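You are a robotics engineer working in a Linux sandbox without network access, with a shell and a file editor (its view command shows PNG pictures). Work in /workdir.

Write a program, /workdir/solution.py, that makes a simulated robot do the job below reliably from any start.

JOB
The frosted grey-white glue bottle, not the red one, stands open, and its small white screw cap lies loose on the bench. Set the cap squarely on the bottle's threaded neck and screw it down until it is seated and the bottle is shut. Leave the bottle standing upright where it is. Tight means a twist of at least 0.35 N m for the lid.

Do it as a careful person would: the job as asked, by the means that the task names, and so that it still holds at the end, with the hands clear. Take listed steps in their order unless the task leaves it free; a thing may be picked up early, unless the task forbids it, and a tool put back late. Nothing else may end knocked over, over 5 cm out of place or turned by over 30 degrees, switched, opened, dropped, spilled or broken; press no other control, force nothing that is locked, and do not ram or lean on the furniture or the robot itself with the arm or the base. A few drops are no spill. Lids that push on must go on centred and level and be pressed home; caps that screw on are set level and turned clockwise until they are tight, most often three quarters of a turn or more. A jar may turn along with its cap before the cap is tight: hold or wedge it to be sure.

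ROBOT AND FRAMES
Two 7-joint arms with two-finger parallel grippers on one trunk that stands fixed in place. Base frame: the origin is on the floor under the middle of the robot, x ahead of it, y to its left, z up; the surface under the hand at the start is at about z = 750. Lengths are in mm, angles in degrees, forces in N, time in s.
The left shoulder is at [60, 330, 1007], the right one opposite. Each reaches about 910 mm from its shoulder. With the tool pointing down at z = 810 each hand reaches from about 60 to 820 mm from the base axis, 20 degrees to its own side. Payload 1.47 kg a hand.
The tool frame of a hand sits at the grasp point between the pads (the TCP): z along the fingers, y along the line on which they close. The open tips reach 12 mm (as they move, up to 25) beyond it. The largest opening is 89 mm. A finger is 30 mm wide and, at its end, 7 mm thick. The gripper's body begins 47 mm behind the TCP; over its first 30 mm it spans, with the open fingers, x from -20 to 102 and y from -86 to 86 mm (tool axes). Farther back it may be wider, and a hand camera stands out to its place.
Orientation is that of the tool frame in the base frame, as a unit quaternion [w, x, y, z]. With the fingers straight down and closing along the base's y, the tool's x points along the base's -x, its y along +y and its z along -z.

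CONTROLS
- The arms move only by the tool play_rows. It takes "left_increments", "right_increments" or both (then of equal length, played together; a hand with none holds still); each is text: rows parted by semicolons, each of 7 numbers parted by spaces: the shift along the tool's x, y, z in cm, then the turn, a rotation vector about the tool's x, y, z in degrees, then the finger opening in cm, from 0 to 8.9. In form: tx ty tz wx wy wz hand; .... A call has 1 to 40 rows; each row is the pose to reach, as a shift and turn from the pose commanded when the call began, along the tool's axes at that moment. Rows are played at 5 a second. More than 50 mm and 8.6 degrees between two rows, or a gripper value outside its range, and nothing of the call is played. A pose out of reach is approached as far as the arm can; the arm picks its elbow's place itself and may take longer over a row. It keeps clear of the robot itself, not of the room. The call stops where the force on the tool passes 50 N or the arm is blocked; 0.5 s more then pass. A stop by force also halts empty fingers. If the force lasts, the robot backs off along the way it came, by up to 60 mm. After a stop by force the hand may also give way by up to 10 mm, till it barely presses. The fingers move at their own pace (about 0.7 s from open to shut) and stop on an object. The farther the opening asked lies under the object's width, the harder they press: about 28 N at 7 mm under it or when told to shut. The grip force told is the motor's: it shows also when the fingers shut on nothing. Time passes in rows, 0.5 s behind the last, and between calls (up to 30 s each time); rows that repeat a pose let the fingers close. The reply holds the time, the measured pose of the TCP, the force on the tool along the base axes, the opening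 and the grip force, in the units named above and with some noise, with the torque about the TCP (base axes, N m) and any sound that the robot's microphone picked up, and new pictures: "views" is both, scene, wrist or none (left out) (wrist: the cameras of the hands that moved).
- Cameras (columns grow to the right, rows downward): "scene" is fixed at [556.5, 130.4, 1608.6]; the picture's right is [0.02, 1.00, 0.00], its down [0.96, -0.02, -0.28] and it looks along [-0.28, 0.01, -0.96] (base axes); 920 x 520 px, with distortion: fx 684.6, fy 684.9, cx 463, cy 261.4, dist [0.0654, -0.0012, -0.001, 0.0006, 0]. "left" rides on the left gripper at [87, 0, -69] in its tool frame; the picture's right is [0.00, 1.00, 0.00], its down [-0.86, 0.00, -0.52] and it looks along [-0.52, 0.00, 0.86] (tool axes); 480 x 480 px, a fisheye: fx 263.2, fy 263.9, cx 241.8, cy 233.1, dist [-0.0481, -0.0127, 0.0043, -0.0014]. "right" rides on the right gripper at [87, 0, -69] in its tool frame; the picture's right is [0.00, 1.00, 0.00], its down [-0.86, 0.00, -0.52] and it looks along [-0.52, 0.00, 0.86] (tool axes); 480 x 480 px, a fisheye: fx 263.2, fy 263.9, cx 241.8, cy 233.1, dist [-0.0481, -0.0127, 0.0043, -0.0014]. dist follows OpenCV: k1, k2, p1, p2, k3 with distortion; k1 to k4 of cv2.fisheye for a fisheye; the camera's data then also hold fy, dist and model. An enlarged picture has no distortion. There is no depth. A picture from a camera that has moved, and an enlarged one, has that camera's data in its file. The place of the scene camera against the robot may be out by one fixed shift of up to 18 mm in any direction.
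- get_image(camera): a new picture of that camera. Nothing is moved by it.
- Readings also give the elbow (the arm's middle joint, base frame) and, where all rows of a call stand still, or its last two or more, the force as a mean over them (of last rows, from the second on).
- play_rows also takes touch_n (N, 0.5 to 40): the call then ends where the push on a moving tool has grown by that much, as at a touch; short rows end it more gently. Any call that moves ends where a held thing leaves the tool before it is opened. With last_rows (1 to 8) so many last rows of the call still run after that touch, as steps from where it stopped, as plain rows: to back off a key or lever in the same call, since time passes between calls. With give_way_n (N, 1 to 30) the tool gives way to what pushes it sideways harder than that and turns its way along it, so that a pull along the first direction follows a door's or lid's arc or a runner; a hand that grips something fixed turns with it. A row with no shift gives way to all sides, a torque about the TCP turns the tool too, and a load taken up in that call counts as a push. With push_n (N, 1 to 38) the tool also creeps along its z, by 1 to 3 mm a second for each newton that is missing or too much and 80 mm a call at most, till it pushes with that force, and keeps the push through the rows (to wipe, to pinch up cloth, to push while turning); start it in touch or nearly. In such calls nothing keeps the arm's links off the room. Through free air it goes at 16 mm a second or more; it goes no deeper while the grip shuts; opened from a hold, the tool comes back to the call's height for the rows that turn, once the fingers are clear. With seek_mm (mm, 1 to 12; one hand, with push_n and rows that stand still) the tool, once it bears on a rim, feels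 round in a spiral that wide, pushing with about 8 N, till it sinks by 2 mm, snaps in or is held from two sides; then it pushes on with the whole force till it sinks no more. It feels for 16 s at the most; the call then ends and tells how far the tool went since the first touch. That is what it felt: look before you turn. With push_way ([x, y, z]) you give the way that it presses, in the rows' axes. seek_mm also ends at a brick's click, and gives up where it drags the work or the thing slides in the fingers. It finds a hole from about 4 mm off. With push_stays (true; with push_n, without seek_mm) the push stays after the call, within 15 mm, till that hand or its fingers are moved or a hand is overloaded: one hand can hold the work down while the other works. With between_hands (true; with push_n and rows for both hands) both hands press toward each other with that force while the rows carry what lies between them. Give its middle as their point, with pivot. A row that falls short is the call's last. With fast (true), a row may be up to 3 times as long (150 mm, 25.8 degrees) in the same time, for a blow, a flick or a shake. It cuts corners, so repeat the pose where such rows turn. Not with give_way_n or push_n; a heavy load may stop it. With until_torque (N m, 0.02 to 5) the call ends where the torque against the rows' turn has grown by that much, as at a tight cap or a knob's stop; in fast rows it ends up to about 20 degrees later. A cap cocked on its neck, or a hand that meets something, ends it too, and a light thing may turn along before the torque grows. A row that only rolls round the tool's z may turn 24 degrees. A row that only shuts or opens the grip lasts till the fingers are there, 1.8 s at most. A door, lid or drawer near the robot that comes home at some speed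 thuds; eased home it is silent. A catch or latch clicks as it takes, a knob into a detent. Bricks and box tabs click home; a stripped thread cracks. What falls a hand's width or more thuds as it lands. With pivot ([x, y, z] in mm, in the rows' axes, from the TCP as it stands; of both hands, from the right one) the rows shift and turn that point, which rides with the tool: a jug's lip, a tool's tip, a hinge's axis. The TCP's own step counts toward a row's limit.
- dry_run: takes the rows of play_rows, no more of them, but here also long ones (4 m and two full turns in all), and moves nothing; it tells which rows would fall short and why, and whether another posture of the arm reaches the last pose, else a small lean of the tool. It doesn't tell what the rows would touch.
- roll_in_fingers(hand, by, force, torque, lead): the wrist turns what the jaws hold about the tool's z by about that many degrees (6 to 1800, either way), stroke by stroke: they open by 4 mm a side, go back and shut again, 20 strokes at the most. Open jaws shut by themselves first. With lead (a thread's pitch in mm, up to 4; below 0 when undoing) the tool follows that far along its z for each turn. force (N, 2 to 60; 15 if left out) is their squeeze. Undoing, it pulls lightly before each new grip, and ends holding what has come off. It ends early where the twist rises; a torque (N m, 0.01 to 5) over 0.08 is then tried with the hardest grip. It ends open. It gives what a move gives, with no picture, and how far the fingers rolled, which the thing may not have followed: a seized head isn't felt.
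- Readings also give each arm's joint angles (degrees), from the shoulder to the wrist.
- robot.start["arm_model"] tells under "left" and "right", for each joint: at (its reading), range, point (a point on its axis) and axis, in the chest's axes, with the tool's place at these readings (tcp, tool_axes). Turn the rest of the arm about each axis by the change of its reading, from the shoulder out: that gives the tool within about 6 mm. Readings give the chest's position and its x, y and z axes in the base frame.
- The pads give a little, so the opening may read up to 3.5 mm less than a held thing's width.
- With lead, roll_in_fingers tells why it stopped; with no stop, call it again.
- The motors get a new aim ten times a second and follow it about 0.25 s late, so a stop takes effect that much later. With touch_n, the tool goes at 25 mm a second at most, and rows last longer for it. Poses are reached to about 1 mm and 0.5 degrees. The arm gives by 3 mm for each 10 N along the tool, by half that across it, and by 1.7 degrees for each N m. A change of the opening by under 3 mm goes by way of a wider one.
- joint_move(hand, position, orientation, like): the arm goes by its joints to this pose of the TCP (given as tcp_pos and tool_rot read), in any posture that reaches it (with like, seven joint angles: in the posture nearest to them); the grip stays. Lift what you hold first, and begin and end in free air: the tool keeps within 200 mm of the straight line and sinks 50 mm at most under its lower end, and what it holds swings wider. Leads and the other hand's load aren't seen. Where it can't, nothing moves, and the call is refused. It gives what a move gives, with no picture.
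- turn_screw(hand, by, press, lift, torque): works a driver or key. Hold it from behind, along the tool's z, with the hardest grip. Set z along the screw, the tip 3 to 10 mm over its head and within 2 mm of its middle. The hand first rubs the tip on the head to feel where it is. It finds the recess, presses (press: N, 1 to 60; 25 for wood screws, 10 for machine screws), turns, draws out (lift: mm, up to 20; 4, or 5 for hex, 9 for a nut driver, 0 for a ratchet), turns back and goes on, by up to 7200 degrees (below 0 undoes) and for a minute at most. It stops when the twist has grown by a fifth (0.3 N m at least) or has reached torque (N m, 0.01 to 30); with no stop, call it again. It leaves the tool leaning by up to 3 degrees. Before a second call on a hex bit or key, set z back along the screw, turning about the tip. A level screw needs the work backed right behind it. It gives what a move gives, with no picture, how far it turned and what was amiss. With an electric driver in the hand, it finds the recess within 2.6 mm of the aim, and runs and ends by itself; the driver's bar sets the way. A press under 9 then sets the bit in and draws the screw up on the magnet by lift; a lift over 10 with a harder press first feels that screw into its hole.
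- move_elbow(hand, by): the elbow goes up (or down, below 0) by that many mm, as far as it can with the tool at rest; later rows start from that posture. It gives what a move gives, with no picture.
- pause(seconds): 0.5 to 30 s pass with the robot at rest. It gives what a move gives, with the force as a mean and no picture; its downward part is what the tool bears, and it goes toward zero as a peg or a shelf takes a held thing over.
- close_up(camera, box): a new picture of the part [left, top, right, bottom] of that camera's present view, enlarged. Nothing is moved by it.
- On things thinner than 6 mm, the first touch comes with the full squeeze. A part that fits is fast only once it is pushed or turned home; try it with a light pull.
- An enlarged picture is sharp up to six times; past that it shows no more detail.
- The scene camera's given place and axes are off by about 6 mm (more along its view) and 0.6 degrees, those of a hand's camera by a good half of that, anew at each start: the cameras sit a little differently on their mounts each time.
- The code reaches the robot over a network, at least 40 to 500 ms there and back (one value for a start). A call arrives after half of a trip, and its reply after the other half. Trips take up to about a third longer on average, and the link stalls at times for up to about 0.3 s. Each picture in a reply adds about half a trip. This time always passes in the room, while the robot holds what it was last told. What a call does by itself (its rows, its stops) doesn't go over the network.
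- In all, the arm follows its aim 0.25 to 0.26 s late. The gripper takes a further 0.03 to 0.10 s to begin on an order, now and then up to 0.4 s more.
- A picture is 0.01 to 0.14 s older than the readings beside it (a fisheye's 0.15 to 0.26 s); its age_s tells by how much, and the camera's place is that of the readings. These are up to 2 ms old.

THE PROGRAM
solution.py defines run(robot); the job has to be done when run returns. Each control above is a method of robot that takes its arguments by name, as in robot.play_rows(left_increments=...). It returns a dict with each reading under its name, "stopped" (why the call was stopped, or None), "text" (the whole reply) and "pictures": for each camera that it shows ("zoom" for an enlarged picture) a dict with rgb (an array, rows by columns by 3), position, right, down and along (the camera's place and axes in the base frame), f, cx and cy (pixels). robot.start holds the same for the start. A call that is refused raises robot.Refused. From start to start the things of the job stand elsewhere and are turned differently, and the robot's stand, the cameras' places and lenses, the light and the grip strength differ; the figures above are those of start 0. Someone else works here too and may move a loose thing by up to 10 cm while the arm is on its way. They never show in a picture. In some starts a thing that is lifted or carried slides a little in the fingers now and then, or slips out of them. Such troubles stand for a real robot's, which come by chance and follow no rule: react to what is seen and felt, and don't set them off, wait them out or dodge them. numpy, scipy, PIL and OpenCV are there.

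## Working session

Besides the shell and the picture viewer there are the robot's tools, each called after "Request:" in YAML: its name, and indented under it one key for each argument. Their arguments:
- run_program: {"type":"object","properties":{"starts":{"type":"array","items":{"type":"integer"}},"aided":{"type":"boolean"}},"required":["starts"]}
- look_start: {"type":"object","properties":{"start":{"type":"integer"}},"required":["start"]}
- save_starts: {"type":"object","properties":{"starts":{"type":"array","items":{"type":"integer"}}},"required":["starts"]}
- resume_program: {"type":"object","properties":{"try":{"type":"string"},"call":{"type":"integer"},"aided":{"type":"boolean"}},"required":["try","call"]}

Start 0 reads:
t: 0.0
left_tcp_pos: [356.9, 294.6, 1112.6]
left_tool_rot: [0.0, 0.0, 1.0, 0.0]
left_ft_force: [0.6, 0.0, 0.1]
left_wrist_torque: [-0.02, -0.01, 0.02]
left_finger_gap: 88.9
left_finger_force: 0.1
left_joint angles: [81.0, -55.1, -39.2, 120.5, -32.5, 104.9, -133.4]
left_elbow: [60.2, 549.4, 1206.4]
right_tcp_pos: [385.6, -69.1, 1107.9]
right_tool_rot: [0.0, 0.001, 1.0, 0.0]
right_ft_force: [-0.5, 0.8, -0.3]
right_wrist_torque: [0.01, 0.05, -0.01]
right_finger_gap: 88.5
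right_finger_force: 0.0
right_joint angles: [37.1, -11.4, 1.4, 106.0, 0.3, 85.4, -141.5]
right_elbow: [54.7, -331.0, 1302.9]
chest position: [0.2, -0.0, 1007.0]
chest axes: [[1.0, 0.0, 0.0], [0.0, 1.0, 0.0], [0.0, 0.0, 1.0]]
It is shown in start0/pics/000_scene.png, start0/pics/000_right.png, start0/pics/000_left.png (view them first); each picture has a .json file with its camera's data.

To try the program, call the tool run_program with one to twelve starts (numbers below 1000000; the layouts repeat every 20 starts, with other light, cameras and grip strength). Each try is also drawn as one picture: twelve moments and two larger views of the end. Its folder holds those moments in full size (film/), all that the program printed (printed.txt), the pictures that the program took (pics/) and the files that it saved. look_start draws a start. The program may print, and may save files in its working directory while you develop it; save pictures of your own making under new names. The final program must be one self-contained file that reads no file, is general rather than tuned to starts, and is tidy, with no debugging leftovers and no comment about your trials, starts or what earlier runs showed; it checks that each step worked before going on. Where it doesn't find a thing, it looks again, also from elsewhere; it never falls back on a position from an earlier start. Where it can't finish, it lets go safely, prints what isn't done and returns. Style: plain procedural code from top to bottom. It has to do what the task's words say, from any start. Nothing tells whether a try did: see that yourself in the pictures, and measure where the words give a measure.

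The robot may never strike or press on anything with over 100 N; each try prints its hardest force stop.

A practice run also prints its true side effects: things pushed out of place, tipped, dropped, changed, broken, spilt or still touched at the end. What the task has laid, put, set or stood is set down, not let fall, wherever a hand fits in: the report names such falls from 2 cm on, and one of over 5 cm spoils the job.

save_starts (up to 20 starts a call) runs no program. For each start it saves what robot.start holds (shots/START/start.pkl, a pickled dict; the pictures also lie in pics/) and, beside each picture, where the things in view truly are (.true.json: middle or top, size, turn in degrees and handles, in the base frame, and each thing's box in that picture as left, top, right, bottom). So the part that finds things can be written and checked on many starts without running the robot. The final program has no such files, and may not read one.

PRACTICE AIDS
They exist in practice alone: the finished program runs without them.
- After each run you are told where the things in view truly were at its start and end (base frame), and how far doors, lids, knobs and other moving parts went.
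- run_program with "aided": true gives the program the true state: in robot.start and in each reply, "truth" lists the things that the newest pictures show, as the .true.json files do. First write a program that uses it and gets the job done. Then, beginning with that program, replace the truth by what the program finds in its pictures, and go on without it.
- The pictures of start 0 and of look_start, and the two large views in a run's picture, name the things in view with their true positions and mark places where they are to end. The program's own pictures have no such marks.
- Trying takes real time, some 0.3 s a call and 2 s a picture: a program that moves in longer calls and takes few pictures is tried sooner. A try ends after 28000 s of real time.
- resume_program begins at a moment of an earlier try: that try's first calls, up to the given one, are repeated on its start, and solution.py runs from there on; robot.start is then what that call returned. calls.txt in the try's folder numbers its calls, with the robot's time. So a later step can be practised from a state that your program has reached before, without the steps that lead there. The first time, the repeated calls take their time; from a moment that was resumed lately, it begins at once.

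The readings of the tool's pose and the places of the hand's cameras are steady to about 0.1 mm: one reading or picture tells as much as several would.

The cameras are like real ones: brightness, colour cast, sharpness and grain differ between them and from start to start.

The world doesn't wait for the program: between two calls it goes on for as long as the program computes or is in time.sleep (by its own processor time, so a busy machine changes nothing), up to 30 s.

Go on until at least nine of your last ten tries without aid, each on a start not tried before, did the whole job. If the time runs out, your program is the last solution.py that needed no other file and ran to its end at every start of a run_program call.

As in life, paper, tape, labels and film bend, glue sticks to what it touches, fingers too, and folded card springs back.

```bash
cd /workdir; ls -laR . | head -50; cat start0/pics/*.json; nproc; python3 -V; pip list 2>/dev/null
```

```text
.:
total 16
drwxr-xr-x  4 agent agent 4096 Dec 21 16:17 .
drwxr-xr-x 22 root  root  4096 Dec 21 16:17 ..
drwxr-xr-x  2 agent agent 4096 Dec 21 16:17 pics
drwxr-xr-x  3 agent agent 4096 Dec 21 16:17 start0

./pics:
total 8
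drwxr-xr-x 2 agent agent 4096 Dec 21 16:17 .
drwxr-xr-x 4 agent agent 4096 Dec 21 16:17 ..

./start0:
total 12
drwxr-xr-x 3 agent agent 4096 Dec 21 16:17 .
drwxr-xr-x 4 agent agent 4096 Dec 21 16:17 ..
drwxr-xr-x 2 agent agent 4096 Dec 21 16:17 pics

./start0/pics:
total 972
drwxr-xr-x 2 agent agent   4096 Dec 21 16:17 .
drwxr-xr-x 3 agent agent   4096 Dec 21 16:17 ..
-rw-r--r-- 1 agent agent    271 Jan  1  1970 000_left.json
-rw-r--r-- 1 agent agent 251728 Jan  1  1970 000_left.png
-rw-r--r-- 1 agent agent    269 Jan  1  1970 000_right.json
-rw-r--r-- 1 agent agent 253473 Jan  1  1970 000_right.png
-rw-r--r-- 1 agent agent    273 Jan  1  1970 000_scene.json
-rw-r--r-- 1 agent agent 464080 Jan  1  1970 000_scene.png
{"position": [270.2, 294.7, 1182.7], "right": [-0.0017, 1.0, 0.0007], "down": [0.8561, 0.0011, 0.5167], "along": [0.5167, 0.0014, -0.8561], "f": 263.2, "cx": 241.8, "cy": 233.1, "fy": 263.9, "dist": [-0.0481, -0.0127, 0.0043, -0.0014], "model": "fisheye", "age_s": 0.203}{"position": [299.5, -68.9, 1176.3], "right": [-0.0002, 1.0, 0.0009], "down": [0.856, -0.0003, 0.5171], "along": [0.5171, 0.001, -0.856], "f": 263.2, "cx": 241.8, "cy": 233.1, "fy": 263.9, "dist": [-0.0481, -0.0127, 0.0043, -0.0014], "model": "fisheye", "age_s": 0.226}{"position": [556.5, 130.4, 1608.6], "right": [0.0185, 0.9998, 0.0], "down": [0.9593, -0.0178, -0.2818], "along": [-0.2818, 0.0052, -0.9595], "f": 684.6, "cx": 463.0, "cy": 261.4, "fy": 684.9, "dist": [0.0654, -0.0012, -0.001, 0.0006, 0], "model": "radial", "age_s": 0.053}2
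Python 3.13.15
```

View /workdir/start0/pics/000_scene.png

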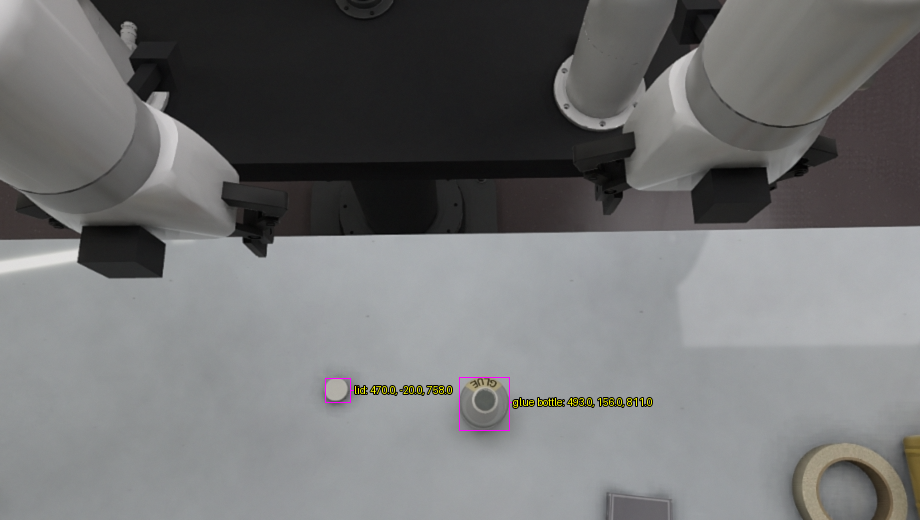

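View /workdir/start0/pics/000_right.png

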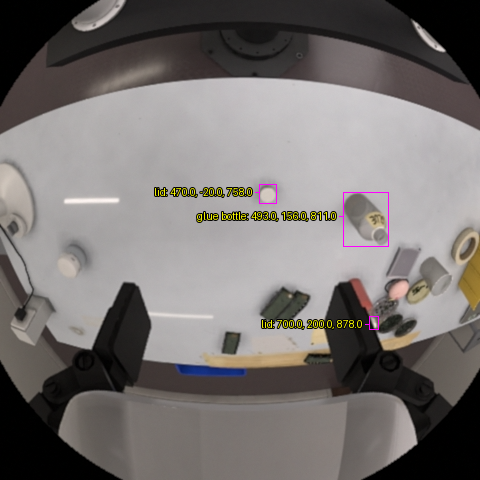

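View /workdir/start0/pics/000_left.png

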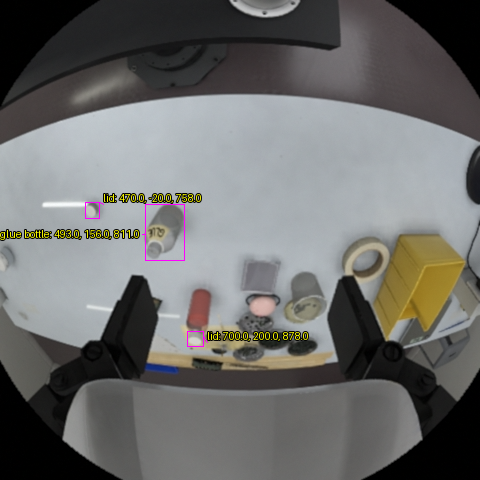

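Request:
save_starts:
  starts: [0,1,2,3,4,5,6,7,8,9,10,11,12,13,14,15,16,17,18,19]

```text
shots/0: start.pkl, pics/000_scene.true.json, pics/000_right.true.json, pics/000_left.true.json
shots/1: start.pkl, pics/000_scene.true.json, pics/000_right.true.json, pics/000_left.true.json
shots/2: start.pkl, pics/000_scene.true.json, pics/000_right.true.json, pics/000_left.true.json
shots/3: start.pkl, pics/000_scene.true.json, pics/000_right.true.json, pics/000_left.true.json
shots/4: start.pkl, pics/000_scene.true.json, pics/000_right.true.json, pics/000_left.true.json
shots/5: start.pkl, pics/000_scene.true.json, pics/000_right.true.json, pics/000_left.true.json
shots/6: start.pkl, pics/000_scene.true.json, pics/000_right.true.json, pics/000_left.true.json
shots/7: start.pkl, pics/000_scene.true.json, pics/000_right.true.json, pics/000_left.true.json
shots/8: start.pkl, pics/000_scene.true.json, pics/000_right.true.json, pics/000_left.true.json
shots/9: start.pkl, pics/000_scene.true.json, pics/000_right.true.json, pics/000_left.true.json
shots/10: start.pkl, pics/000_scene.true.json, pics/000_right.true.json, pics/000_left.true.json
shots/11: start.pkl, pics/000_scene.true.json, pics/000_right.true.json, pics/000_left.true.json
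shots/12: start.pkl, pics/000_scene.true.json, pics/000_right.true.json, pics/000_left.true.json
shots/13: start.pkl, pics/000_scene.true.json, pics/000_right.true.json, pics/000_left.true.json
shots/14: start.pkl, pics/000_scene.true.json, pics/000_right.true.json, pics/000_left.true.json
shots/15: start.pkl, pics/000_scene.true.json, pics/000_right.true.json, pics/000_left.true.json
shots/16: start.pkl, pics/000_scene.true.json, pics/000_right.true.json, pics/000_left.true.json
shots/17: start.pkl, pics/000_scene.true.json, pics/000_right.true.json, pics/000_left.true.json
shots/18: start.pkl, pics/000_scene.true.json, pics/000_right.true.json, pics/000_left.true.json
shots/19: start.pkl, pics/000_scene.true.json, pics/000_right.true.json, pics/000_left.true.json
```

```bash
cd /workdir; ls -R shots | head -40; for f in shots/0/pics/*.true.json; do echo $f; cat $f; echo; done; python3 -c "import cv2,scipy,numpy;print(cv2.__version__,scipy.__version__,numpy.__version__)"; python3 -c "import matplotlib"
```

```text
shots:
0
1
10
11
12
13
14
15
16
17
18
19
2
3
4
5
6
7
8
9

shots/0:
pics
start.pkl

shots/0/pics:
000_left.json
000_left.png
000_left.true.json
000_right.json
000_right.png
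000_right.true.json
000_scene.json
000_scene.png
000_scene.true.json

shots/1:
pics
start.pkl
shots/0/pics/000_left.true.json
{"time_s": 0.0, "things": [{"name": "glue bottle", "centre": [493.0, 156.0, 811.0], "size": [55.0, 55.0, 123.0], "yaw": -90.0, "tilt": 0, "foot_top_z": [750.0, 873.0], "box": [145, 204, 184, 260]}, {"name": "lid", "centre": [470.0, -20.0, 758.0], "size": [28.0, 28.0, 16.0], "yaw": 90.0, "tilt": 0, "foot_top_z": [750.0, 766.0], "box": [85, 202, 99, 218]}, {"name": "lid", "centre": [700.0, 200.0, 878.0], "size": [28.0, 28.0, 16.0], "yaw": 46.0, "tilt": 0, "foot_top_z": [870.0, 886.0], "box": [187, 331, 203, 346]}]}
shots/0/pics/000_right.true.json
{"time_s": 0.0, "things": [{"name": "glue bottle", "centre": [493.0, 156.0, 811.0], "size": [55.0, 55.0, 123.0], "yaw": -90.0, "tilt": 0, "foot_top_z": [750.0, 873.0], "box": [343, 192, 388, 246]}, {"name": "lid", "centre": [470.0, -20.0, 758.0], "size": [28.0, 28.0, 16.0], "yaw": 90.0, "tilt": 0, "foot_top_z": [750.0, 766.0], "box": [259, 184, 276, 203]}, {"name": "lid", "centre": [700.0, 200.0, 878.0], "size": [28.0, 28.0, 16.0], "yaw": 46.0, "tilt": 0, "foot_top_z": [870.0, 886.0], "box": [369, 316, 378, 329]}]}
shots/0/pics/000_scene.true.json
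{"time_s": 0.0, "things": [{"name": "glue bottle", "centre": [493.0, 156.0, 811.0], "size": [55.0, 55.0, 123.0], "yaw": -90.0, "tilt": 0, "foot_top_z": [750.0, 873.0], "box": [459, 377, 509, 430]}, {"name": "lid", "centre": [470.0, -20.0, 758.0], "size": [28.0, 28.0, 16.0], "yaw": 90.0, "tilt": 0, "foot_top_z": [750.0, 766.0], "box": [325, 378, 350, 402]}, {"name": "lid", "centre": [700.0, 200.0, 878.0], "size": [28.0, 28.0, 16.0], "yaw": 46.0, "tilt": 0, "foot_top_z": [870.0, 886.0]}]}
4.12.0 1.16.1 2.3.5Traceback (most recent call last):
  File "<string>", line 1, in <module>
    import matplotlib
ModuleNotFoundError: No module named 'matplotlib'
```

```bash
cd /workdir; cat > t1.py <<'E'
import pickle,json,numpy as np,cv2
for s in range(20):
    d=pickle.load(open(f'shots/{s}/start.pkl','rb'))
    if s==0:
        for k,v in d.items():
            if k=='pictures':
                for c,p in v.items(): print(c,{a:(b if a!='rgb' else b.shape) for a,b in p.items()})
            else: print(repr(k),':',repr(v))
    seen={}
    for c in ['scene','left','right']:
        for t in json.load(open(f'shots/{s}/pics/000_{c}.true.json'))['things']:
            seen[(t['name'],tuple(t['centre']))]=t
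    print(s,d['left_tcp_pos'],d['right_tcp_pos'],d['chest position'],d['pictures']['scene']['position'])
    for t in seen.values(): print('    ',t['name'],t['centre'],t['size'],t['yaw'],t['tilt'],t['foot_top_z'])
ims=[pickle.load(open(f'shots/{s}/start.pkl','rb'))['pictures'] for s in range(20)]
for k in range(2):
    rows=[np.hstack([cv2.resize(ims[k*10+r*2+c]['scene']['rgb'],None,fx=.8,fy=.8,interpolation=cv2.INTER_AREA) for c in range(2)]) for r in range(5)]
    cv2.imwrite(f'pics/scenes{k}.png',np.vstack(rows)[:,:,::-1])
E
python3 t1.py
```

```text
'stopped' : None
'text' : 't: 0.0\nleft_tcp_pos: [356.9, 294.6, 1112.6]\nleft_tool_rot: [0.0, 0.0, 1.0, 0.0]\nleft_ft_force: [0.6, 0.0, 0.1]\nleft_wrist_torque: [-0.02, -0.01, 0.02]\nleft_finger_gap: 88.9\nleft_finger_force: 0.1\nleft_joint angles: [81.0, -55.1, -39.2, 120.5, -32.5, 104.9, -133.4]\nleft_elbow: [60.2, 549.4, 1206.4]\nright_tcp_pos: [385.6, -69.1, 1107.9]\nright_tool_rot: [0.0, 0.001, 1.0, 0.0]\nright_ft_force: [-0.5, 0.8, -0.3]\nright_wrist_torque: [0.01, 0.05, -0.01]\nright_finger_gap: 88.5\nright_finger_force: 0.0\nright_joint angles: [37.1, -11.4, 1.4, 106.0, 0.3, 85.4, -141.5]\nright_elbow: [54.7, -331.0, 1302.9]\nchest position: [0.2, -0.0, 1007.0]\nchest axes: [[1.0, 0.0, 0.0], [0.0, 1.0, 0.0], [0.0, 0.0, 1.0]]'
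't' : 0.0
'left_tcp_pos' : [356.9, 294.6, 1112.6]
'left_tool_rot' : [0.0, 0.0, 1.0, 0.0]
'left_ft_force' : [0.6, 0.0, 0.1]
'left_wrist_torque' : [-0.02, -0.01, 0.02]
'left_finger_gap' : 88.9
'left_finger_force' : 0.1
'left_joint angles' : [81.0, -55.1, -39.2, 120.5, -32.5, 104.9, -133.4]
'left_elbow' : [60.2, 549.4, 1206.4]
'right_tcp_pos' : [385.6, -69.1, 1107.9]
'right_tool_rot' : [0.0, 0.001, 1.0, 0.0]
'right_ft_force' : [-0.5, 0.8, -0.3]
'right_wrist_torque' : [0.01, 0.05, -0.01]
'right_finger_gap' : 88.5
'right_finger_force' : 0.0
'right_joint angles' : [37.1, -11.4, 1.4, 106.0, 0.3, 85.4, -141.5]
'right_elbow' : [54.7, -331.0, 1302.9]
'chest position' : [0.2, -0.0, 1007.0]
'chest axes' : [[1.0, 0.0, 0.0], [0.0, 1.0, 0.0], [0.0, 0.0, 1.0]]
scene {'position': array([ 556.5,  130.4, 1608.6]), 'right': array([0.0185, 0.9998, 0.    ]), 'down': array([ 0.9593, -0.0178, -0.2818]), 'along': array([-0.2818,  0.0052, -0.9595]), 'f': 684.6, 'cx': 463.0, 'cy': 261.4, 'fy': 684.9, 'dist': array([ 0.0654, -0.0012, -0.001 ,  0.0006,  0.    ]), 'model': 'radial', 'age_s': 0.053, 'rgb': (520, 920, 3)}
right {'position': array([ 299.5,  -68.9, 1176.3]), 'right': array([-2.e-04,  1.e+00,  9.e-04]), 'down': array([ 8.560e-01, -3.000e-04,  5.171e-01]), 'along': array([ 0.5171,  0.001 , -0.856 ]), 'f': 263.2, 'cx': 241.8, 'cy': 233.1, 'fy': 263.9, 'dist': array([-0.0481, -0.0127,  0.0043, -0.0014]), 'model': 'fisheye', 'age_s': 0.226, 'rgb': (480, 480, 3)}
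left {'position': array([ 270.2,  294.7, 1182.7]), 'right': array([-1.7e-03,  1.0e+00,  7.0e-04]), 'down': array([0.8561, 0.0011, 0.5167]), 'along': array([ 0.5167,  0.0014, -0.8561]), 'f': 263.2, 'cx': 241.8, 'cy': 233.1, 'fy': 263.9, 'dist': array([-0.0481, -0.0127,  0.0043, -0.0014]), 'model': 'fisheye', 'age_s': 0.203, 'rgb': (480, 480, 3)}
'arm_model' : {'left': {'at': [80.95, -55.11, -39.25, 120.48, -32.48, 104.9, -133.39], 'range': [[-175.0, 175.0], [-116.0, 118.0], [-175.0, 175.0], [-3.0, 181.0], [-175.0, 175.0], [-95.0, 178.0], [-175.0, 175.0]], 'point': [[60.0, 330.0, 0.0], [60.0, 330.0, 0.0], [22.2, 567.3, 167.6], [58.7, 549.6, 201.0], [304.7, 349.9, 352.2], [304.7, 349.9, 352.2], [357.0, 294.7, 255.2]], 'axis': [[0.0, 0.0, -1.0], [0.9876, 0.1573, 0.0], [0.129, -0.81, -0.5721], [0.7079, 0.4792, -0.5189], [-0.6639, 0.7022, -0.2572], [0.7266, 0.687, 0.0], [0.0, 0.0, 1.0]], 'slides': [False, False, False, False, False, False, False], 'tcp': [357.0, 294.7, 105.4], 'tool_axes': [[-1.0, -0.0001, 0.0], [-0.0001, 1.0, 0.0], [0.0, 0.0, -1.0]]}, 'right': {'at': [37.08, -11.43, 1.41, 105.99, 0.27, 85.4, -141.5], 'range': [[-175.0, 175.0], [-116.0, 118.0], [-175.0, 175.0], [-3.0, 181.0], [-175.0, 175.0], [-95.0, 178.0], [-175.0, 175.0]], 'point': [[60.0, -330.0, 0.0], [60.0, -330.0, 0.0], [13.7, -365.0, 287.2], [53.9, -333.0, 297.6], [325.9, -116.6, 347.6], [325.9, -116.6, 347.6], [385.5, -69.3, 250.7]], 'axis': [[0.0, 0.0, 1.0], [-0.603, 0.7978, 0.0], [-0.1582, -0.1195, 0.9802], [-0.622, 0.783, -0.0049], [0.7808, 0.6197, -0.0795], [-0.6217, 0.7832, -0.0001], [0.0006, 0.0003, -1.0]], 'slides': [False, False, False, False, False, False, False], 'tcp': [385.6, -69.3, 100.9], 'tool_axes': [[-1.0, 0.001, -0.0006], [0.001, 1.0, 0.0003], [0.0006, 0.0003, -1.0]]}}
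0 [356.9, 294.6, 1112.6] [385.6, -69.1, 1107.9] [0.2, -0.0, 1007.0] [ 556.5  130.4 1608.6]
     glue bottle [493.0, 156.0, 811.0] [55.0, 55.0, 123.0] -90.0 0 [750.0, 873.0]
     lid [470.0, -20.0, 758.0] [28.0, 28.0, 16.0] 90.0 0 [750.0, 766.0]
     lid [700.0, 200.0, 878.0] [28.0, 28.0, 16.0] 46.0 0 [870.0, 886.0]
1 [393.6, 494.3, 1030.6] [462.3, 18.8, 1070.2] [-0.1, -0.1, 1007.0] [ 864.2  600.3 1193.7]
     glue bottle [257.0, 219.0, 811.0] [55.0, 55.0, 123.0] 43.0 0 [750.0, 873.0]
     lid [420.0, -20.0, 758.0] [28.0, 28.0, 16.0] 90.0 0 [750.0, 766.0]
     masking tape [545.0, 570.0, 762.0] [112.0, 112.0, 25.0] 90.0 0 [750.0, 775.0]
     lid [650.0, 200.0, 878.0] [28.0, 28.0, 16.0] 46.0 0 [870.0, 886.0]
     frosted plastic cup [609.0, 433.0, 793.0] [75.0, 73.0, 86.0] 90.0 0 [750.0, 836.0]
     glue remover bottle [650.0, 200.0, 816.0] [47.0, 47.0, 133.0] 46.0 0 [750.0, 883.0]Traceback (most recent call last):
  File "/workdir/t1.py", line 14, in <module>
    for t in seen.values(): print('    ',t['name'],t['centre'],t['size'],t['yaw'],t['tilt'],t['foot_top_z'])
                                                               ~^^^^^^^^
KeyError: 'size'
```

```bash
cd /workdir; sed -i "s/t\['size'\],t\['yaw'\],t\['tilt'\],t\['foot_top_z'\]/t.get('size'),t.get('yaw'),t.get('tilt'),t.get('foot_top_z')/; s/t\['centre'\]/t.get('centre',())/g; s/if s==0/if s==-1/" t1.py; python3 t1.py | grep -v -e masking -e 'plastic cup'
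```

```text
0 [356.9, 294.6, 1112.6] [385.6, -69.1, 1107.9] [0.2, -0.0, 1007.0] [ 556.5  130.4 1608.6]
     glue bottle [493.0, 156.0, 811.0] [55.0, 55.0, 123.0] -90.0 0 [750.0, 873.0]
     lid [470.0, -20.0, 758.0] [28.0, 28.0, 16.0] 90.0 0 [750.0, 766.0]
     lid [700.0, 200.0, 878.0] [28.0, 28.0, 16.0] 46.0 0 [870.0, 886.0]
1 [393.6, 494.3, 1030.6] [462.3, 18.8, 1070.2] [-0.1, -0.1, 1007.0] [ 864.2  600.3 1193.7]
     glue bottle [257.0, 219.0, 811.0] [55.0, 55.0, 123.0] 43.0 0 [750.0, 873.0]
     lid [420.0, -20.0, 758.0] [28.0, 28.0, 16.0] 90.0 0 [750.0, 766.0]
     lid [650.0, 200.0, 878.0] [28.0, 28.0, 16.0] 46.0 0 [870.0, 886.0]
     glue remover bottle [650.0, 200.0, 816.0] [47.0, 47.0, 133.0] 46.0 0 [750.0, 883.0]
     bag of spare wheels [592.0, 332.0, 754.0] None None None None
     glue-stained reject hull [693.0, 16.0, 767.0] [100.0, 41.0, 18.0] 152.0 27 [750.0, 784.0]
     reject bin [595.0, 720.0, 813.0] [150.0, 235.0, 125.0] 90.0 0 [750.0, 875.0]
     tank hull [710.0, 54.0, 759.0] [100.0, 41.0, 18.0] 151.0 0 [750.0, 768.0]
     domed cream lid [666.0, 341.0, 779.0] [61.0, 58.0, 19.0] 90.0 0 [769.0, 788.0]
     hand cream pot [666.0, 341.0, 759.0] [61.0, 61.0, 19.0] 90.0 0 [750.0, 769.0]
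     taped flap dish [698.0, 443.0, 756.0] [95.0, 94.0, 13.0] 90.0 0 [750.0, 763.0]
     hair tie [667.0, 344.0, 752.0] None None None None
2 [456.3, 277.8, 1035.3] [377.4, -105.3, 1075.3] [-0.0, -0.1, 1007.1] [ 496.   173.9 1619.7]
     glue bottle [412.0, 184.0, 811.0] [55.0, 55.0, 123.0] -134.0 0 [750.0, 873.0]
     lid [700.0, 150.0, 878.0] [28.0, 28.0, 16.0] 46.0 0 [870.0, 886.0]
     lid [470.0, -70.0, 758.0] [28.0, 28.0, 16.0] 90.0 0 [750.0, 766.0]
     bag of spare wheels [642.0, 282.0, 754.0] None None None None
     glue remover bottle [700.0, 150.0, 816.0] [47.0, 47.0, 133.0] 46.0 0 [750.0, 883.0]
     domed cream lid [716.0, 291.0, 779.0] [61.0, 58.0, 19.0] 90.0 0 [769.0, 788.0]
     hand cream pot [716.0, 291.0, 759.0] [61.0, 61.0, 19.0] 90.0 0 [750.0, 769.0]
     hair tie [717.0, 294.0, 752.0] None None None None
     taped flap dish [747.0, 394.0, 756.0] [95.0, 94.0, 13.0] 90.0 0 [750.0, 763.0]
     wheel dish [793.0, 280.0, 757.0] [92.0, 91.0, 15.0] 90.0 0 [750.0, 765.0]
3 [417.3, 199.6, 1044.2] [509.9, -274.4, 1008.7] [0.0, -0.1, 1007.0] [ 348.4   14.  1680.3]
     glue bottle [441.0, 48.0, 811.0] [55.0, 55.0, 123.0] 145.0 0 [750.0, 873.0]
     lid [470.0, -120.0, 758.0] [28.0, 28.0, 16.0] 90.0 0 [750.0, 766.0]
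     lid [700.0, 100.0, 878.0] [28.0, 28.0, 16.0] 46.0 0 [870.0, 886.0]
     bag of spare wheels [642.0, 232.0, 754.0] None None None None
     dial [610.0, -560.0, 798.0] None None None None
     glue remover bottle [700.0, 100.0, 816.0] [47.0, 47.0, 133.0] 46.0 0 [750.0, 883.0]
     glue-stained reject hull [744.0, -84.0, 767.0] [100.0, 41.0, 18.0] 152.0 27 [750.0, 784.0]
     curing timer [610.0, -560.0, 767.0] [62.0, 62.0, 34.0] 100.0 0 [750.0, 784.0]
     domed cream lid [716.0, 241.0, 779.0] [61.0, 58.0, 19.0] 90.0 0 [769.0, 788.0]
     hand cream pot [716.0, 241.0, 759.0] [61.0, 61.0, 19.0] 90.0 0 [750.0, 769.0]
     hair tie [717.0, 244.0, 752.0] None None None None
     tank hull [760.0, -45.0, 759.0] [100.0, 41.0, 18.0] 151.0 0 [750.0, 768.0]
4 [438.6, 390.4, 1096.0] [388.0, -53.9, 1097.4] [0.0, -0.1, 1006.9] [ 375.1  196.7 1732.8]
     glue bottle [314.0, 194.0, 811.0] [55.0, 55.0, 123.0] -112.0 0 [750.0, 873.0]
     lid [420.0, -70.0, 758.0] [28.0, 28.0, 16.0] 90.0 0 [750.0, 766.0]
     lid [650.0, 150.0, 878.0] [28.0, 28.0, 16.0] 46.0 0 [870.0, 886.0]
     bag of spare wheels [592.0, 282.0, 754.0] None None None None
     domed cream lid [666.0, 291.0, 779.0] [61.0, 58.0, 19.0] 90.0 0 [769.0, 788.0]
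     hand cream pot [666.0, 291.0, 759.0] [61.0, 61.0, 19.0] 90.0 0 [750.0, 769.0]
     hair tie [667.0, 294.0, 752.0] None None None None
     taped flap dish [698.0, 393.0, 756.0] [95.0, 94.0, 13.0] 90.0 0 [750.0, 763.0]
     glue remover bottle [650.0, 150.0, 816.0] [47.0, 47.0, 133.0] 46.0 0 [750.0, 883.0]
     reject bin [595.0, 670.0, 813.0] [150.0, 235.0, 125.0] 90.0 0 [750.0, 875.0]
5 [418.0, 198.3, 1080.8] [367.4, -135.3, 1102.0] [0.0, 0.2, 1006.9] [ 445.4   64.2 1614.3]
     glue bottle [412.0, 113.0, 811.0] [55.0, 55.0, 123.0] 72.0 0 [750.0, 873.0]
     lid [700.0, 150.0, 878.0] [28.0, 28.0, 16.0] 46.0 0 [870.0, 886.0]
     lid [470.0, -70.0, 758.0] [28.0, 28.0, 16.0] 90.0 0 [750.0, 766.0]
     glue remover bottle [700.0, 150.0, 816.0] [47.0, 47.0, 133.0] 46.0 0 [750.0, 883.0]
     bag of spare wheels [642.0, 282.0, 754.0] None None None None
     domed cream lid [716.0, 291.0, 779.0] [61.0, 58.0, 19.0] 90.0 0 [769.0, 788.0]
     hand cream pot [716.0, 291.0, 759.0] [61.0, 61.0, 19.0] 90.0 0 [750.0, 769.0]
6 [386.7, 60.8, 1073.3] [432.0, -314.0, 1026.5] [-0.1, 0.1, 1006.9] [ 493.8 -173.1 1595.7]
     glue bottle [471.0, -176.0, 811.0] [55.0, 55.0, 123.0] -106.0 0 [750.0, 873.0]
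     lid [470.0, -70.0, 758.0] [28.0, 28.0, 16.0] 90.0 0 [750.0, 766.0]
     dial [610.0, -510.0, 798.0] None None None None
     curing timer [610.0, -510.0, 767.0] [62.0, 62.0, 34.0] 100.0 0 [750.0, 784.0]
     lid [700.0, 150.0, 878.0] [28.0, 28.0, 16.0] 46.0 0 [870.0, 886.0]
     drying fan vanes [483.0, -693.0, 1015.0] None None None None
     glue remover bottle [700.0, 150.0, 816.0] [47.0, 47.0, 133.0] 46.0 0 [750.0, 883.0]
     drying fan [446.0, -712.0, 949.0] [268.0, 220.0, 399.0] 117.0 0 [750.0, 1149.0]
     drying fan speed dial [508.0, -680.0, 797.0] None None None None
7 [427.2, 283.0, 1036.4] [390.8, -24.6, 1062.3] [-0.0, 0.0, 1007.2] [ 448.5  135.4 1638.3]
     glue bottle [427.0, 201.0, 811.0] [55.0, 55.0, 123.0] 160.0 0 [750.0, 873.0]
     lid [650.0, 150.0, 878.0] [28.0, 28.0, 16.0] 46.0 0 [870.0, 886.0]
     lid [420.0, -70.0, 758.0] [28.0, 28.0, 16.0] 90.0 0 [750.0, 766.0]
     bag of spare wheels [592.0, 282.0, 754.0] None None None None
     glue remover bottle [650.0, 150.0, 816.0] [47.0, 47.0, 133.0] 46.0 0 [750.0, 883.0]
     domed cream lid [666.0, 291.0, 779.0] [61.0, 58.0, 19.0] 90.0 0 [769.0, 788.0]
     hand cream pot [666.0, 291.0, 759.0] [61.0, 61.0, 19.0] 90.0 0 [750.0, 769.0]
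     hair tie [667.0, 294.0, 752.0] None None None None
     taped flap dish [697.0, 394.0, 756.0] [95.0, 94.0, 13.0] 90.0 0 [750.0, 763.0]
     wheel dish [743.0, 279.0, 757.0] [92.0, 91.0, 15.0] 90.0 0 [750.0, 765.0]
     glue-stained reject hull [693.0, -34.0, 767.0] [100.0, 41.0, 18.0] 152.0 27 [750.0, 784.0]
     tank hull [710.0, 5.0, 759.0] [100.0, 41.0, 18.0] 151.0 0 [750.0, 768.0]
8 [412.8, 338.7, 1050.7] [492.2, -84.2, 1084.7] [0.1, 0.1, 1007.1] [ 467.3  184.  1659.7]
     glue bottle [475.0, 172.0, 811.0] [55.0, 55.0, 123.0] -53.0 0 [750.0, 873.0]
     lid [470.0, -70.0, 758.0] [28.0, 28.0, 16.0] 90.0 0 [750.0, 766.0]
     lid [700.0, 150.0, 878.0] [28.0, 28.0, 16.0] 46.0 0 [870.0, 886.0]
     bag of spare wheels [642.0, 282.0, 754.0] None None None None
     glue-stained reject hull [743.0, -34.0, 767.0] [100.0, 41.0, 18.0] 152.0 27 [750.0, 784.0]
     domed cream lid [716.0, 291.0, 779.0] [61.0, 58.0, 19.0] 90.0 0 [769.0, 788.0]
     glue remover bottle [700.0, 150.0, 816.0] [47.0, 47.0, 133.0] 46.0 0 [750.0, 883.0]
     hand cream pot [716.0, 291.0, 759.0] [61.0, 61.0, 19.0] 90.0 0 [750.0, 769.0]
     hair tie [717.0, 294.0, 752.0] None None None None
     tank hull [760.0, 5.0, 759.0] [100.0, 41.0, 18.0] 151.0 0 [750.0, 768.0]
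9 [388.5, 49.1, 1054.4] [366.3, -341.2, 1097.0] [-0.1, 0.1, 1007.1] [ 348.5 -134.1 1640.3]
     glue bottle [333.0, -123.0, 811.0] [55.0, 55.0, 123.0] -159.0 0 [750.0, 873.0]
     lid [470.0, -70.0, 758.0] [28.0, 28.0, 16.0] 90.0 0 [750.0, 766.0]
     lid [700.0, 150.0, 878.0] [28.0, 28.0, 16.0] 46.0 0 [870.0, 886.0]
     drying fan vanes [483.0, -693.0, 1015.0] None None None None
     glue remover bottle [700.0, 150.0, 816.0] [47.0, 47.0, 133.0] 46.0 0 [750.0, 883.0]
     dial [610.0, -510.0, 798.0] None None None None
     curing timer [610.0, -510.0, 767.0] [62.0, 62.0, 34.0] 100.0 0 [750.0, 784.0]
     drying fan [446.0, -712.0, 949.0] [268.0, 220.0, 399.0] 117.0 0 [750.0, 1149.0]
10 [379.6, 264.5, 1114.0] [440.2, -142.8, 1004.3] [-0.1, 0.1, 1007.1] [ 438.8  149.3 1643.2]
     glue bottle [545.0, 138.0, 811.0] [55.0, 55.0, 123.0] -111.0 0 [750.0, 873.0]
     lid [520.0, -70.0, 758.0] [28.0, 28.0, 16.0] 90.0 0 [750.0, 766.0]
     glue-stained reject hull [793.0, -34.0, 767.0] [100.0, 41.0, 18.0] 152.0 27 [750.0, 784.0]
     lid [750.0, 150.0, 878.0] [28.0, 28.0, 16.0] 46.0 0 [870.0, 886.0]
11 [422.0, 327.1, 1072.2] [388.7, -47.0, 1094.1] [0.1, -0.0, 1007.0] [ 408.6  133.2 1669.9]
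     glue bottle [336.0, 202.0, 811.0] [55.0, 55.0, 123.0] -46.0 0 [750.0, 873.0]
     lid [650.0, 200.0, 878.0] [28.0, 28.0, 16.0] 46.0 0 [870.0, 886.0]
     lid [420.0, -20.0, 758.0] [28.0, 28.0, 16.0] 90.0 0 [750.0, 766.0]
     bag of spare wheels [592.0, 332.0, 754.0] None None None None
     glue remover bottle [650.0, 200.0, 816.0] [47.0, 47.0, 133.0] 46.0 0 [750.0, 883.0]
     domed cream lid [666.0, 341.0, 779.0] [61.0, 58.0, 19.0] 90.0 0 [769.0, 788.0]
     hand cream pot [666.0, 341.0, 759.0] [61.0, 61.0, 19.0] 90.0 0 [750.0, 769.0]
     hair tie [667.0, 344.0, 752.0] None None None None
     taped flap dish [697.0, 444.0, 756.0] [95.0, 94.0, 13.0] 90.0 0 [750.0, 763.0]
12 [422.6, 188.5, 1057.1] [424.5, -184.3, 1005.7] [0.1, 0.1, 1006.8] [ 417.1  -39.8 1631.3]
     glue bottle [331.0, -7.0, 811.0] [55.0, 55.0, 123.0] -102.0 0 [750.0, 873.0]
     lid [470.0, -70.0, 758.0] [28.0, 28.0, 16.0] 90.0 0 [750.0, 766.0]
     lid [700.0, 150.0, 878.0] [28.0, 28.0, 16.0] 46.0 0 [870.0, 886.0]
     glue remover bottle [700.0, 150.0, 816.0] [47.0, 47.0, 133.0] 46.0 0 [750.0, 883.0]
     bag of spare wheels [642.0, 282.0, 754.0] None None None None
     domed cream lid [716.0, 291.0, 779.0] [61.0, 58.0, 19.0] 90.0 0 [769.0, 788.0]
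     glue-stained reject hull [743.0, -34.0, 767.0] [100.0, 41.0, 18.0] 152.0 27 [750.0, 784.0]
     dial [610.0, -510.0, 798.0] None None None None
     hand cream pot [716.0, 291.0, 759.0] [61.0, 61.0, 19.0] 90.0 0 [750.0, 769.0]
     hair tie [717.0, 294.0, 752.0] None None None None
     curing timer [610.0, -510.0, 767.0] [62.0, 62.0, 34.0] 100.0 0 [750.0, 784.0]
13 [380.2, 263.6, 1107.9] [435.1, -158.0, 1029.5] [0.0, -0.0, 1006.9] [ 532.8  149.3 1619.5]
     glue bottle [458.0, 87.0, 811.0] [55.0, 55.0, 123.0] 133.0 0 [750.0, 873.0]
     lid [520.0, -20.0, 758.0] [28.0, 28.0, 16.0] 90.0 0 [750.0, 766.0]
     lid [750.0, 200.0, 878.0] [28.0, 28.0, 16.0] 46.0 0 [870.0, 886.0]
     dial [660.0, -460.0, 798.0] None None None None
14 [438.7, 304.1, 1007.6] [456.7, -75.7, 1014.2] [-0.0, -0.0, 1007.2] [1333.   -29.  1156.9]
     glue bottle [456.0, 135.0, 811.0] [55.0, 55.0, 123.0] -49.0 0 [750.0, 873.0]
     lid [420.0, -20.0, 758.0] [28.0, 28.0, 16.0] 90.0 0 [750.0, 766.0]
     lid [650.0, 200.0, 878.0] [28.0, 28.0, 16.0] 46.0 0 [870.0, 886.0]
     bag of spare wheels [592.0, 332.0, 754.0] None None None None
     glue remover bottle [650.0, 200.0, 816.0] [47.0, 47.0, 133.0] 46.0 0 [750.0, 883.0]
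     domed cream lid [666.0, 341.0, 779.0] [61.0, 58.0, 19.0] 90.0 0 [769.0, 788.0]
     hand cream pot [666.0, 341.0, 759.0] [61.0, 61.0, 19.0] 90.0 0 [750.0, 769.0]
     hair tie [667.0, 344.0, 752.0] None None None None
     glue-stained reject hull [693.0, 16.0, 767.0] [100.0, 41.0, 18.0] 152.0 27 [750.0, 784.0]
     hatch cover [667.0, 432.0, 752.0] [7.0, 7.0, 2.0] 90.0 0 [751.0, 753.0]
     mud flap [688.0, 429.0, 754.0] [13.0, 8.0, 1.0] -171.0 0 [753.0, 754.0]
     rolled tape stub [715.0, 346.0, 754.0] [20.0, 6.0, 6.0] 93.0 24 [750.0, 759.0]
     mud flap [697.0, 422.0, 754.0] [13.0, 8.0, 1.0] 10.0 0 [753.0, 754.0]
     tank hull [710.0, 55.0, 759.0] [100.0, 41.0, 18.0] 151.0 0 [750.0, 768.0]
15 [390.8, 248.1, 1113.6] [366.1, -139.1, 1083.8] [-0.0, 0.0, 1007.0] [ 520.6  108.2 1618.2]
     glue bottle [485.0, 96.0, 811.0] [55.0, 55.0, 123.0] -141.0 0 [750.0, 873.0]
     lid [470.0, -70.0, 758.0] [28.0, 28.0, 16.0] 90.0 0 [750.0, 766.0]
     lid [700.0, 150.0, 878.0] [28.0, 28.0, 16.0] 46.0 0 [870.0, 886.0]
     bag of spare wheels [642.0, 282.0, 754.0] None None None None
     glue remover bottle [700.0, 150.0, 816.0] [47.0, 47.0, 133.0] 46.0 0 [750.0, 883.0]
16 [403.1, 227.6, 1080.1] [449.9, -108.1, 1024.0] [0.1, 0.0, 1007.1] [ 504.1  184.  1621.7]
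     glue bottle [430.0, 201.0, 811.0] [55.0, 55.0, 123.0] 168.0 0 [750.0, 873.0]
     lid [520.0, -120.0, 758.0] [28.0, 28.0, 16.0] 90.0 0 [750.0, 766.0]
     lid [750.0, 100.0, 878.0] [28.0, 28.0, 16.0] 46.0 0 [870.0, 886.0]
     glue remover bottle [750.0, 100.0, 816.0] [47.0, 47.0, 133.0] 46.0 0 [750.0, 883.0]
     glue-stained reject hull [794.0, -84.0, 767.0] [100.0, 41.0, 18.0] 152.0 27 [750.0, 784.0]
     bag of spare wheels [692.0, 232.0, 754.0] None None None None
17 [402.6, 440.7, 1094.3] [461.3, -37.3, 1010.5] [-0.1, 0.0, 1007.0] [ 404.8  298.5 1692.9]
     glue bottle [472.0, 330.0, 811.0] [55.0, 55.0, 123.0] 20.0 0 [750.0, 873.0]
     lid [520.0, -20.0, 758.0] [28.0, 28.0, 16.0] 90.0 0 [750.0, 766.0]
     lid [750.0, 200.0, 878.0] [28.0, 28.0, 16.0] 46.0 0 [870.0, 886.0]
     glue-stained reject hull [793.0, 16.0, 767.0] [100.0, 41.0, 18.0] 152.0 27 [750.0, 784.0]
     glue remover bottle [750.0, 200.0, 816.0] [47.0, 47.0, 133.0] 46.0 0 [750.0, 883.0]
     tank hull [810.0, 55.0, 759.0] [100.0, 41.0, 18.0] 151.0 0 [750.0, 768.0]
18 [486.9, 405.7, 1005.9] [390.3, -33.4, 1057.1] [-0.1, -0.2, 1007.1] [ 507.9  263.1 1660.3]
     glue bottle [472.0, 202.0, 811.0] [55.0, 55.0, 123.0] -165.0 0 [750.0, 873.0]
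     bag of spare wheels [642.0, 332.0, 754.0] None None None None
     lid [470.0, -20.0, 758.0] [28.0, 28.0, 16.0] 90.0 0 [750.0, 766.0]
     lid [700.0, 200.0, 878.0] [28.0, 28.0, 16.0] 46.0 0 [870.0, 886.0]
     domed cream lid [716.0, 341.0, 779.0] [61.0, 58.0, 19.0] 90.0 0 [769.0, 788.0]
     hand cream pot [716.0, 341.0, 759.0] [61.0, 61.0, 19.0] 90.0 0 [750.0, 769.0]
     hair tie [717.0, 344.0, 752.0] None None None None
     glue remover bottle [700.0, 200.0, 816.0] [47.0, 47.0, 133.0] 46.0 0 [750.0, 883.0]
     taped flap dish [747.0, 444.0, 756.0] [95.0, 94.0, 13.0] 90.0 0 [750.0, 763.0]
     wheel dish [793.0, 330.0, 757.0] [92.0, 91.0, 15.0] 90.0 0 [750.0, 765.0]
     reject bin [645.0, 720.0, 813.0] [150.0, 235.0, 125.0] 90.0 0 [750.0, 875.0]
19 [414.7, 205.3, 1048.2] [444.2, -130.2, 1014.3] [0.1, 0.2, 1007.1] [ 200.   104.6 1666.3]
     glue bottle [263.0, 72.0, 811.0] [55.0, 55.0, 123.0] 170.0 0 [750.0, 873.0]
     lid [420.0, -70.0, 758.0] [28.0, 28.0, 16.0] 90.0 0 [750.0, 766.0]
     lid [650.0, 150.0, 878.0] [28.0, 28.0, 16.0] 46.0 0 [870.0, 886.0]
     glue remover bottle [650.0, 150.0, 816.0] [47.0, 47.0, 133.0] 46.0 0 [750.0, 883.0]
     bag of spare wheels [592.0, 282.0, 754.0] None None None None
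     glue-stained reject hull [693.0, -34.0, 767.0] [100.0, 41.0, 18.0] 152.0 27 [750.0, 784.0]
     domed cream lid [666.0, 291.0, 779.0] [61.0, 58.0, 19.0] 90.0 0 [769.0, 788.0]
     hand cream pot [666.0, 291.0, 759.0] [61.0, 61.0, 19.0] 90.0 0 [750.0, 769.0]
     tank hull [710.0, 4.0, 759.0] [100.0, 41.0, 18.0] 151.0 0 [750.0, 768.0]
     hair tie [667.0, 294.0, 752.0] None None None None
     wheel dish [743.0, 279.0, 757.0] [92.0, 91.0, 15.0] 90.0 0 [750.0, 765.0]
     taped flap dish [698.0, 393.0, 756.0] [95.0, 94.0, 13.0] 90.0 0 [750.0, 763.0]
     spare wheel [751.0, 232.0, 751.0] [9.0, 9.0, 2.0] 90.0 0 [750.0, 752.0]
```

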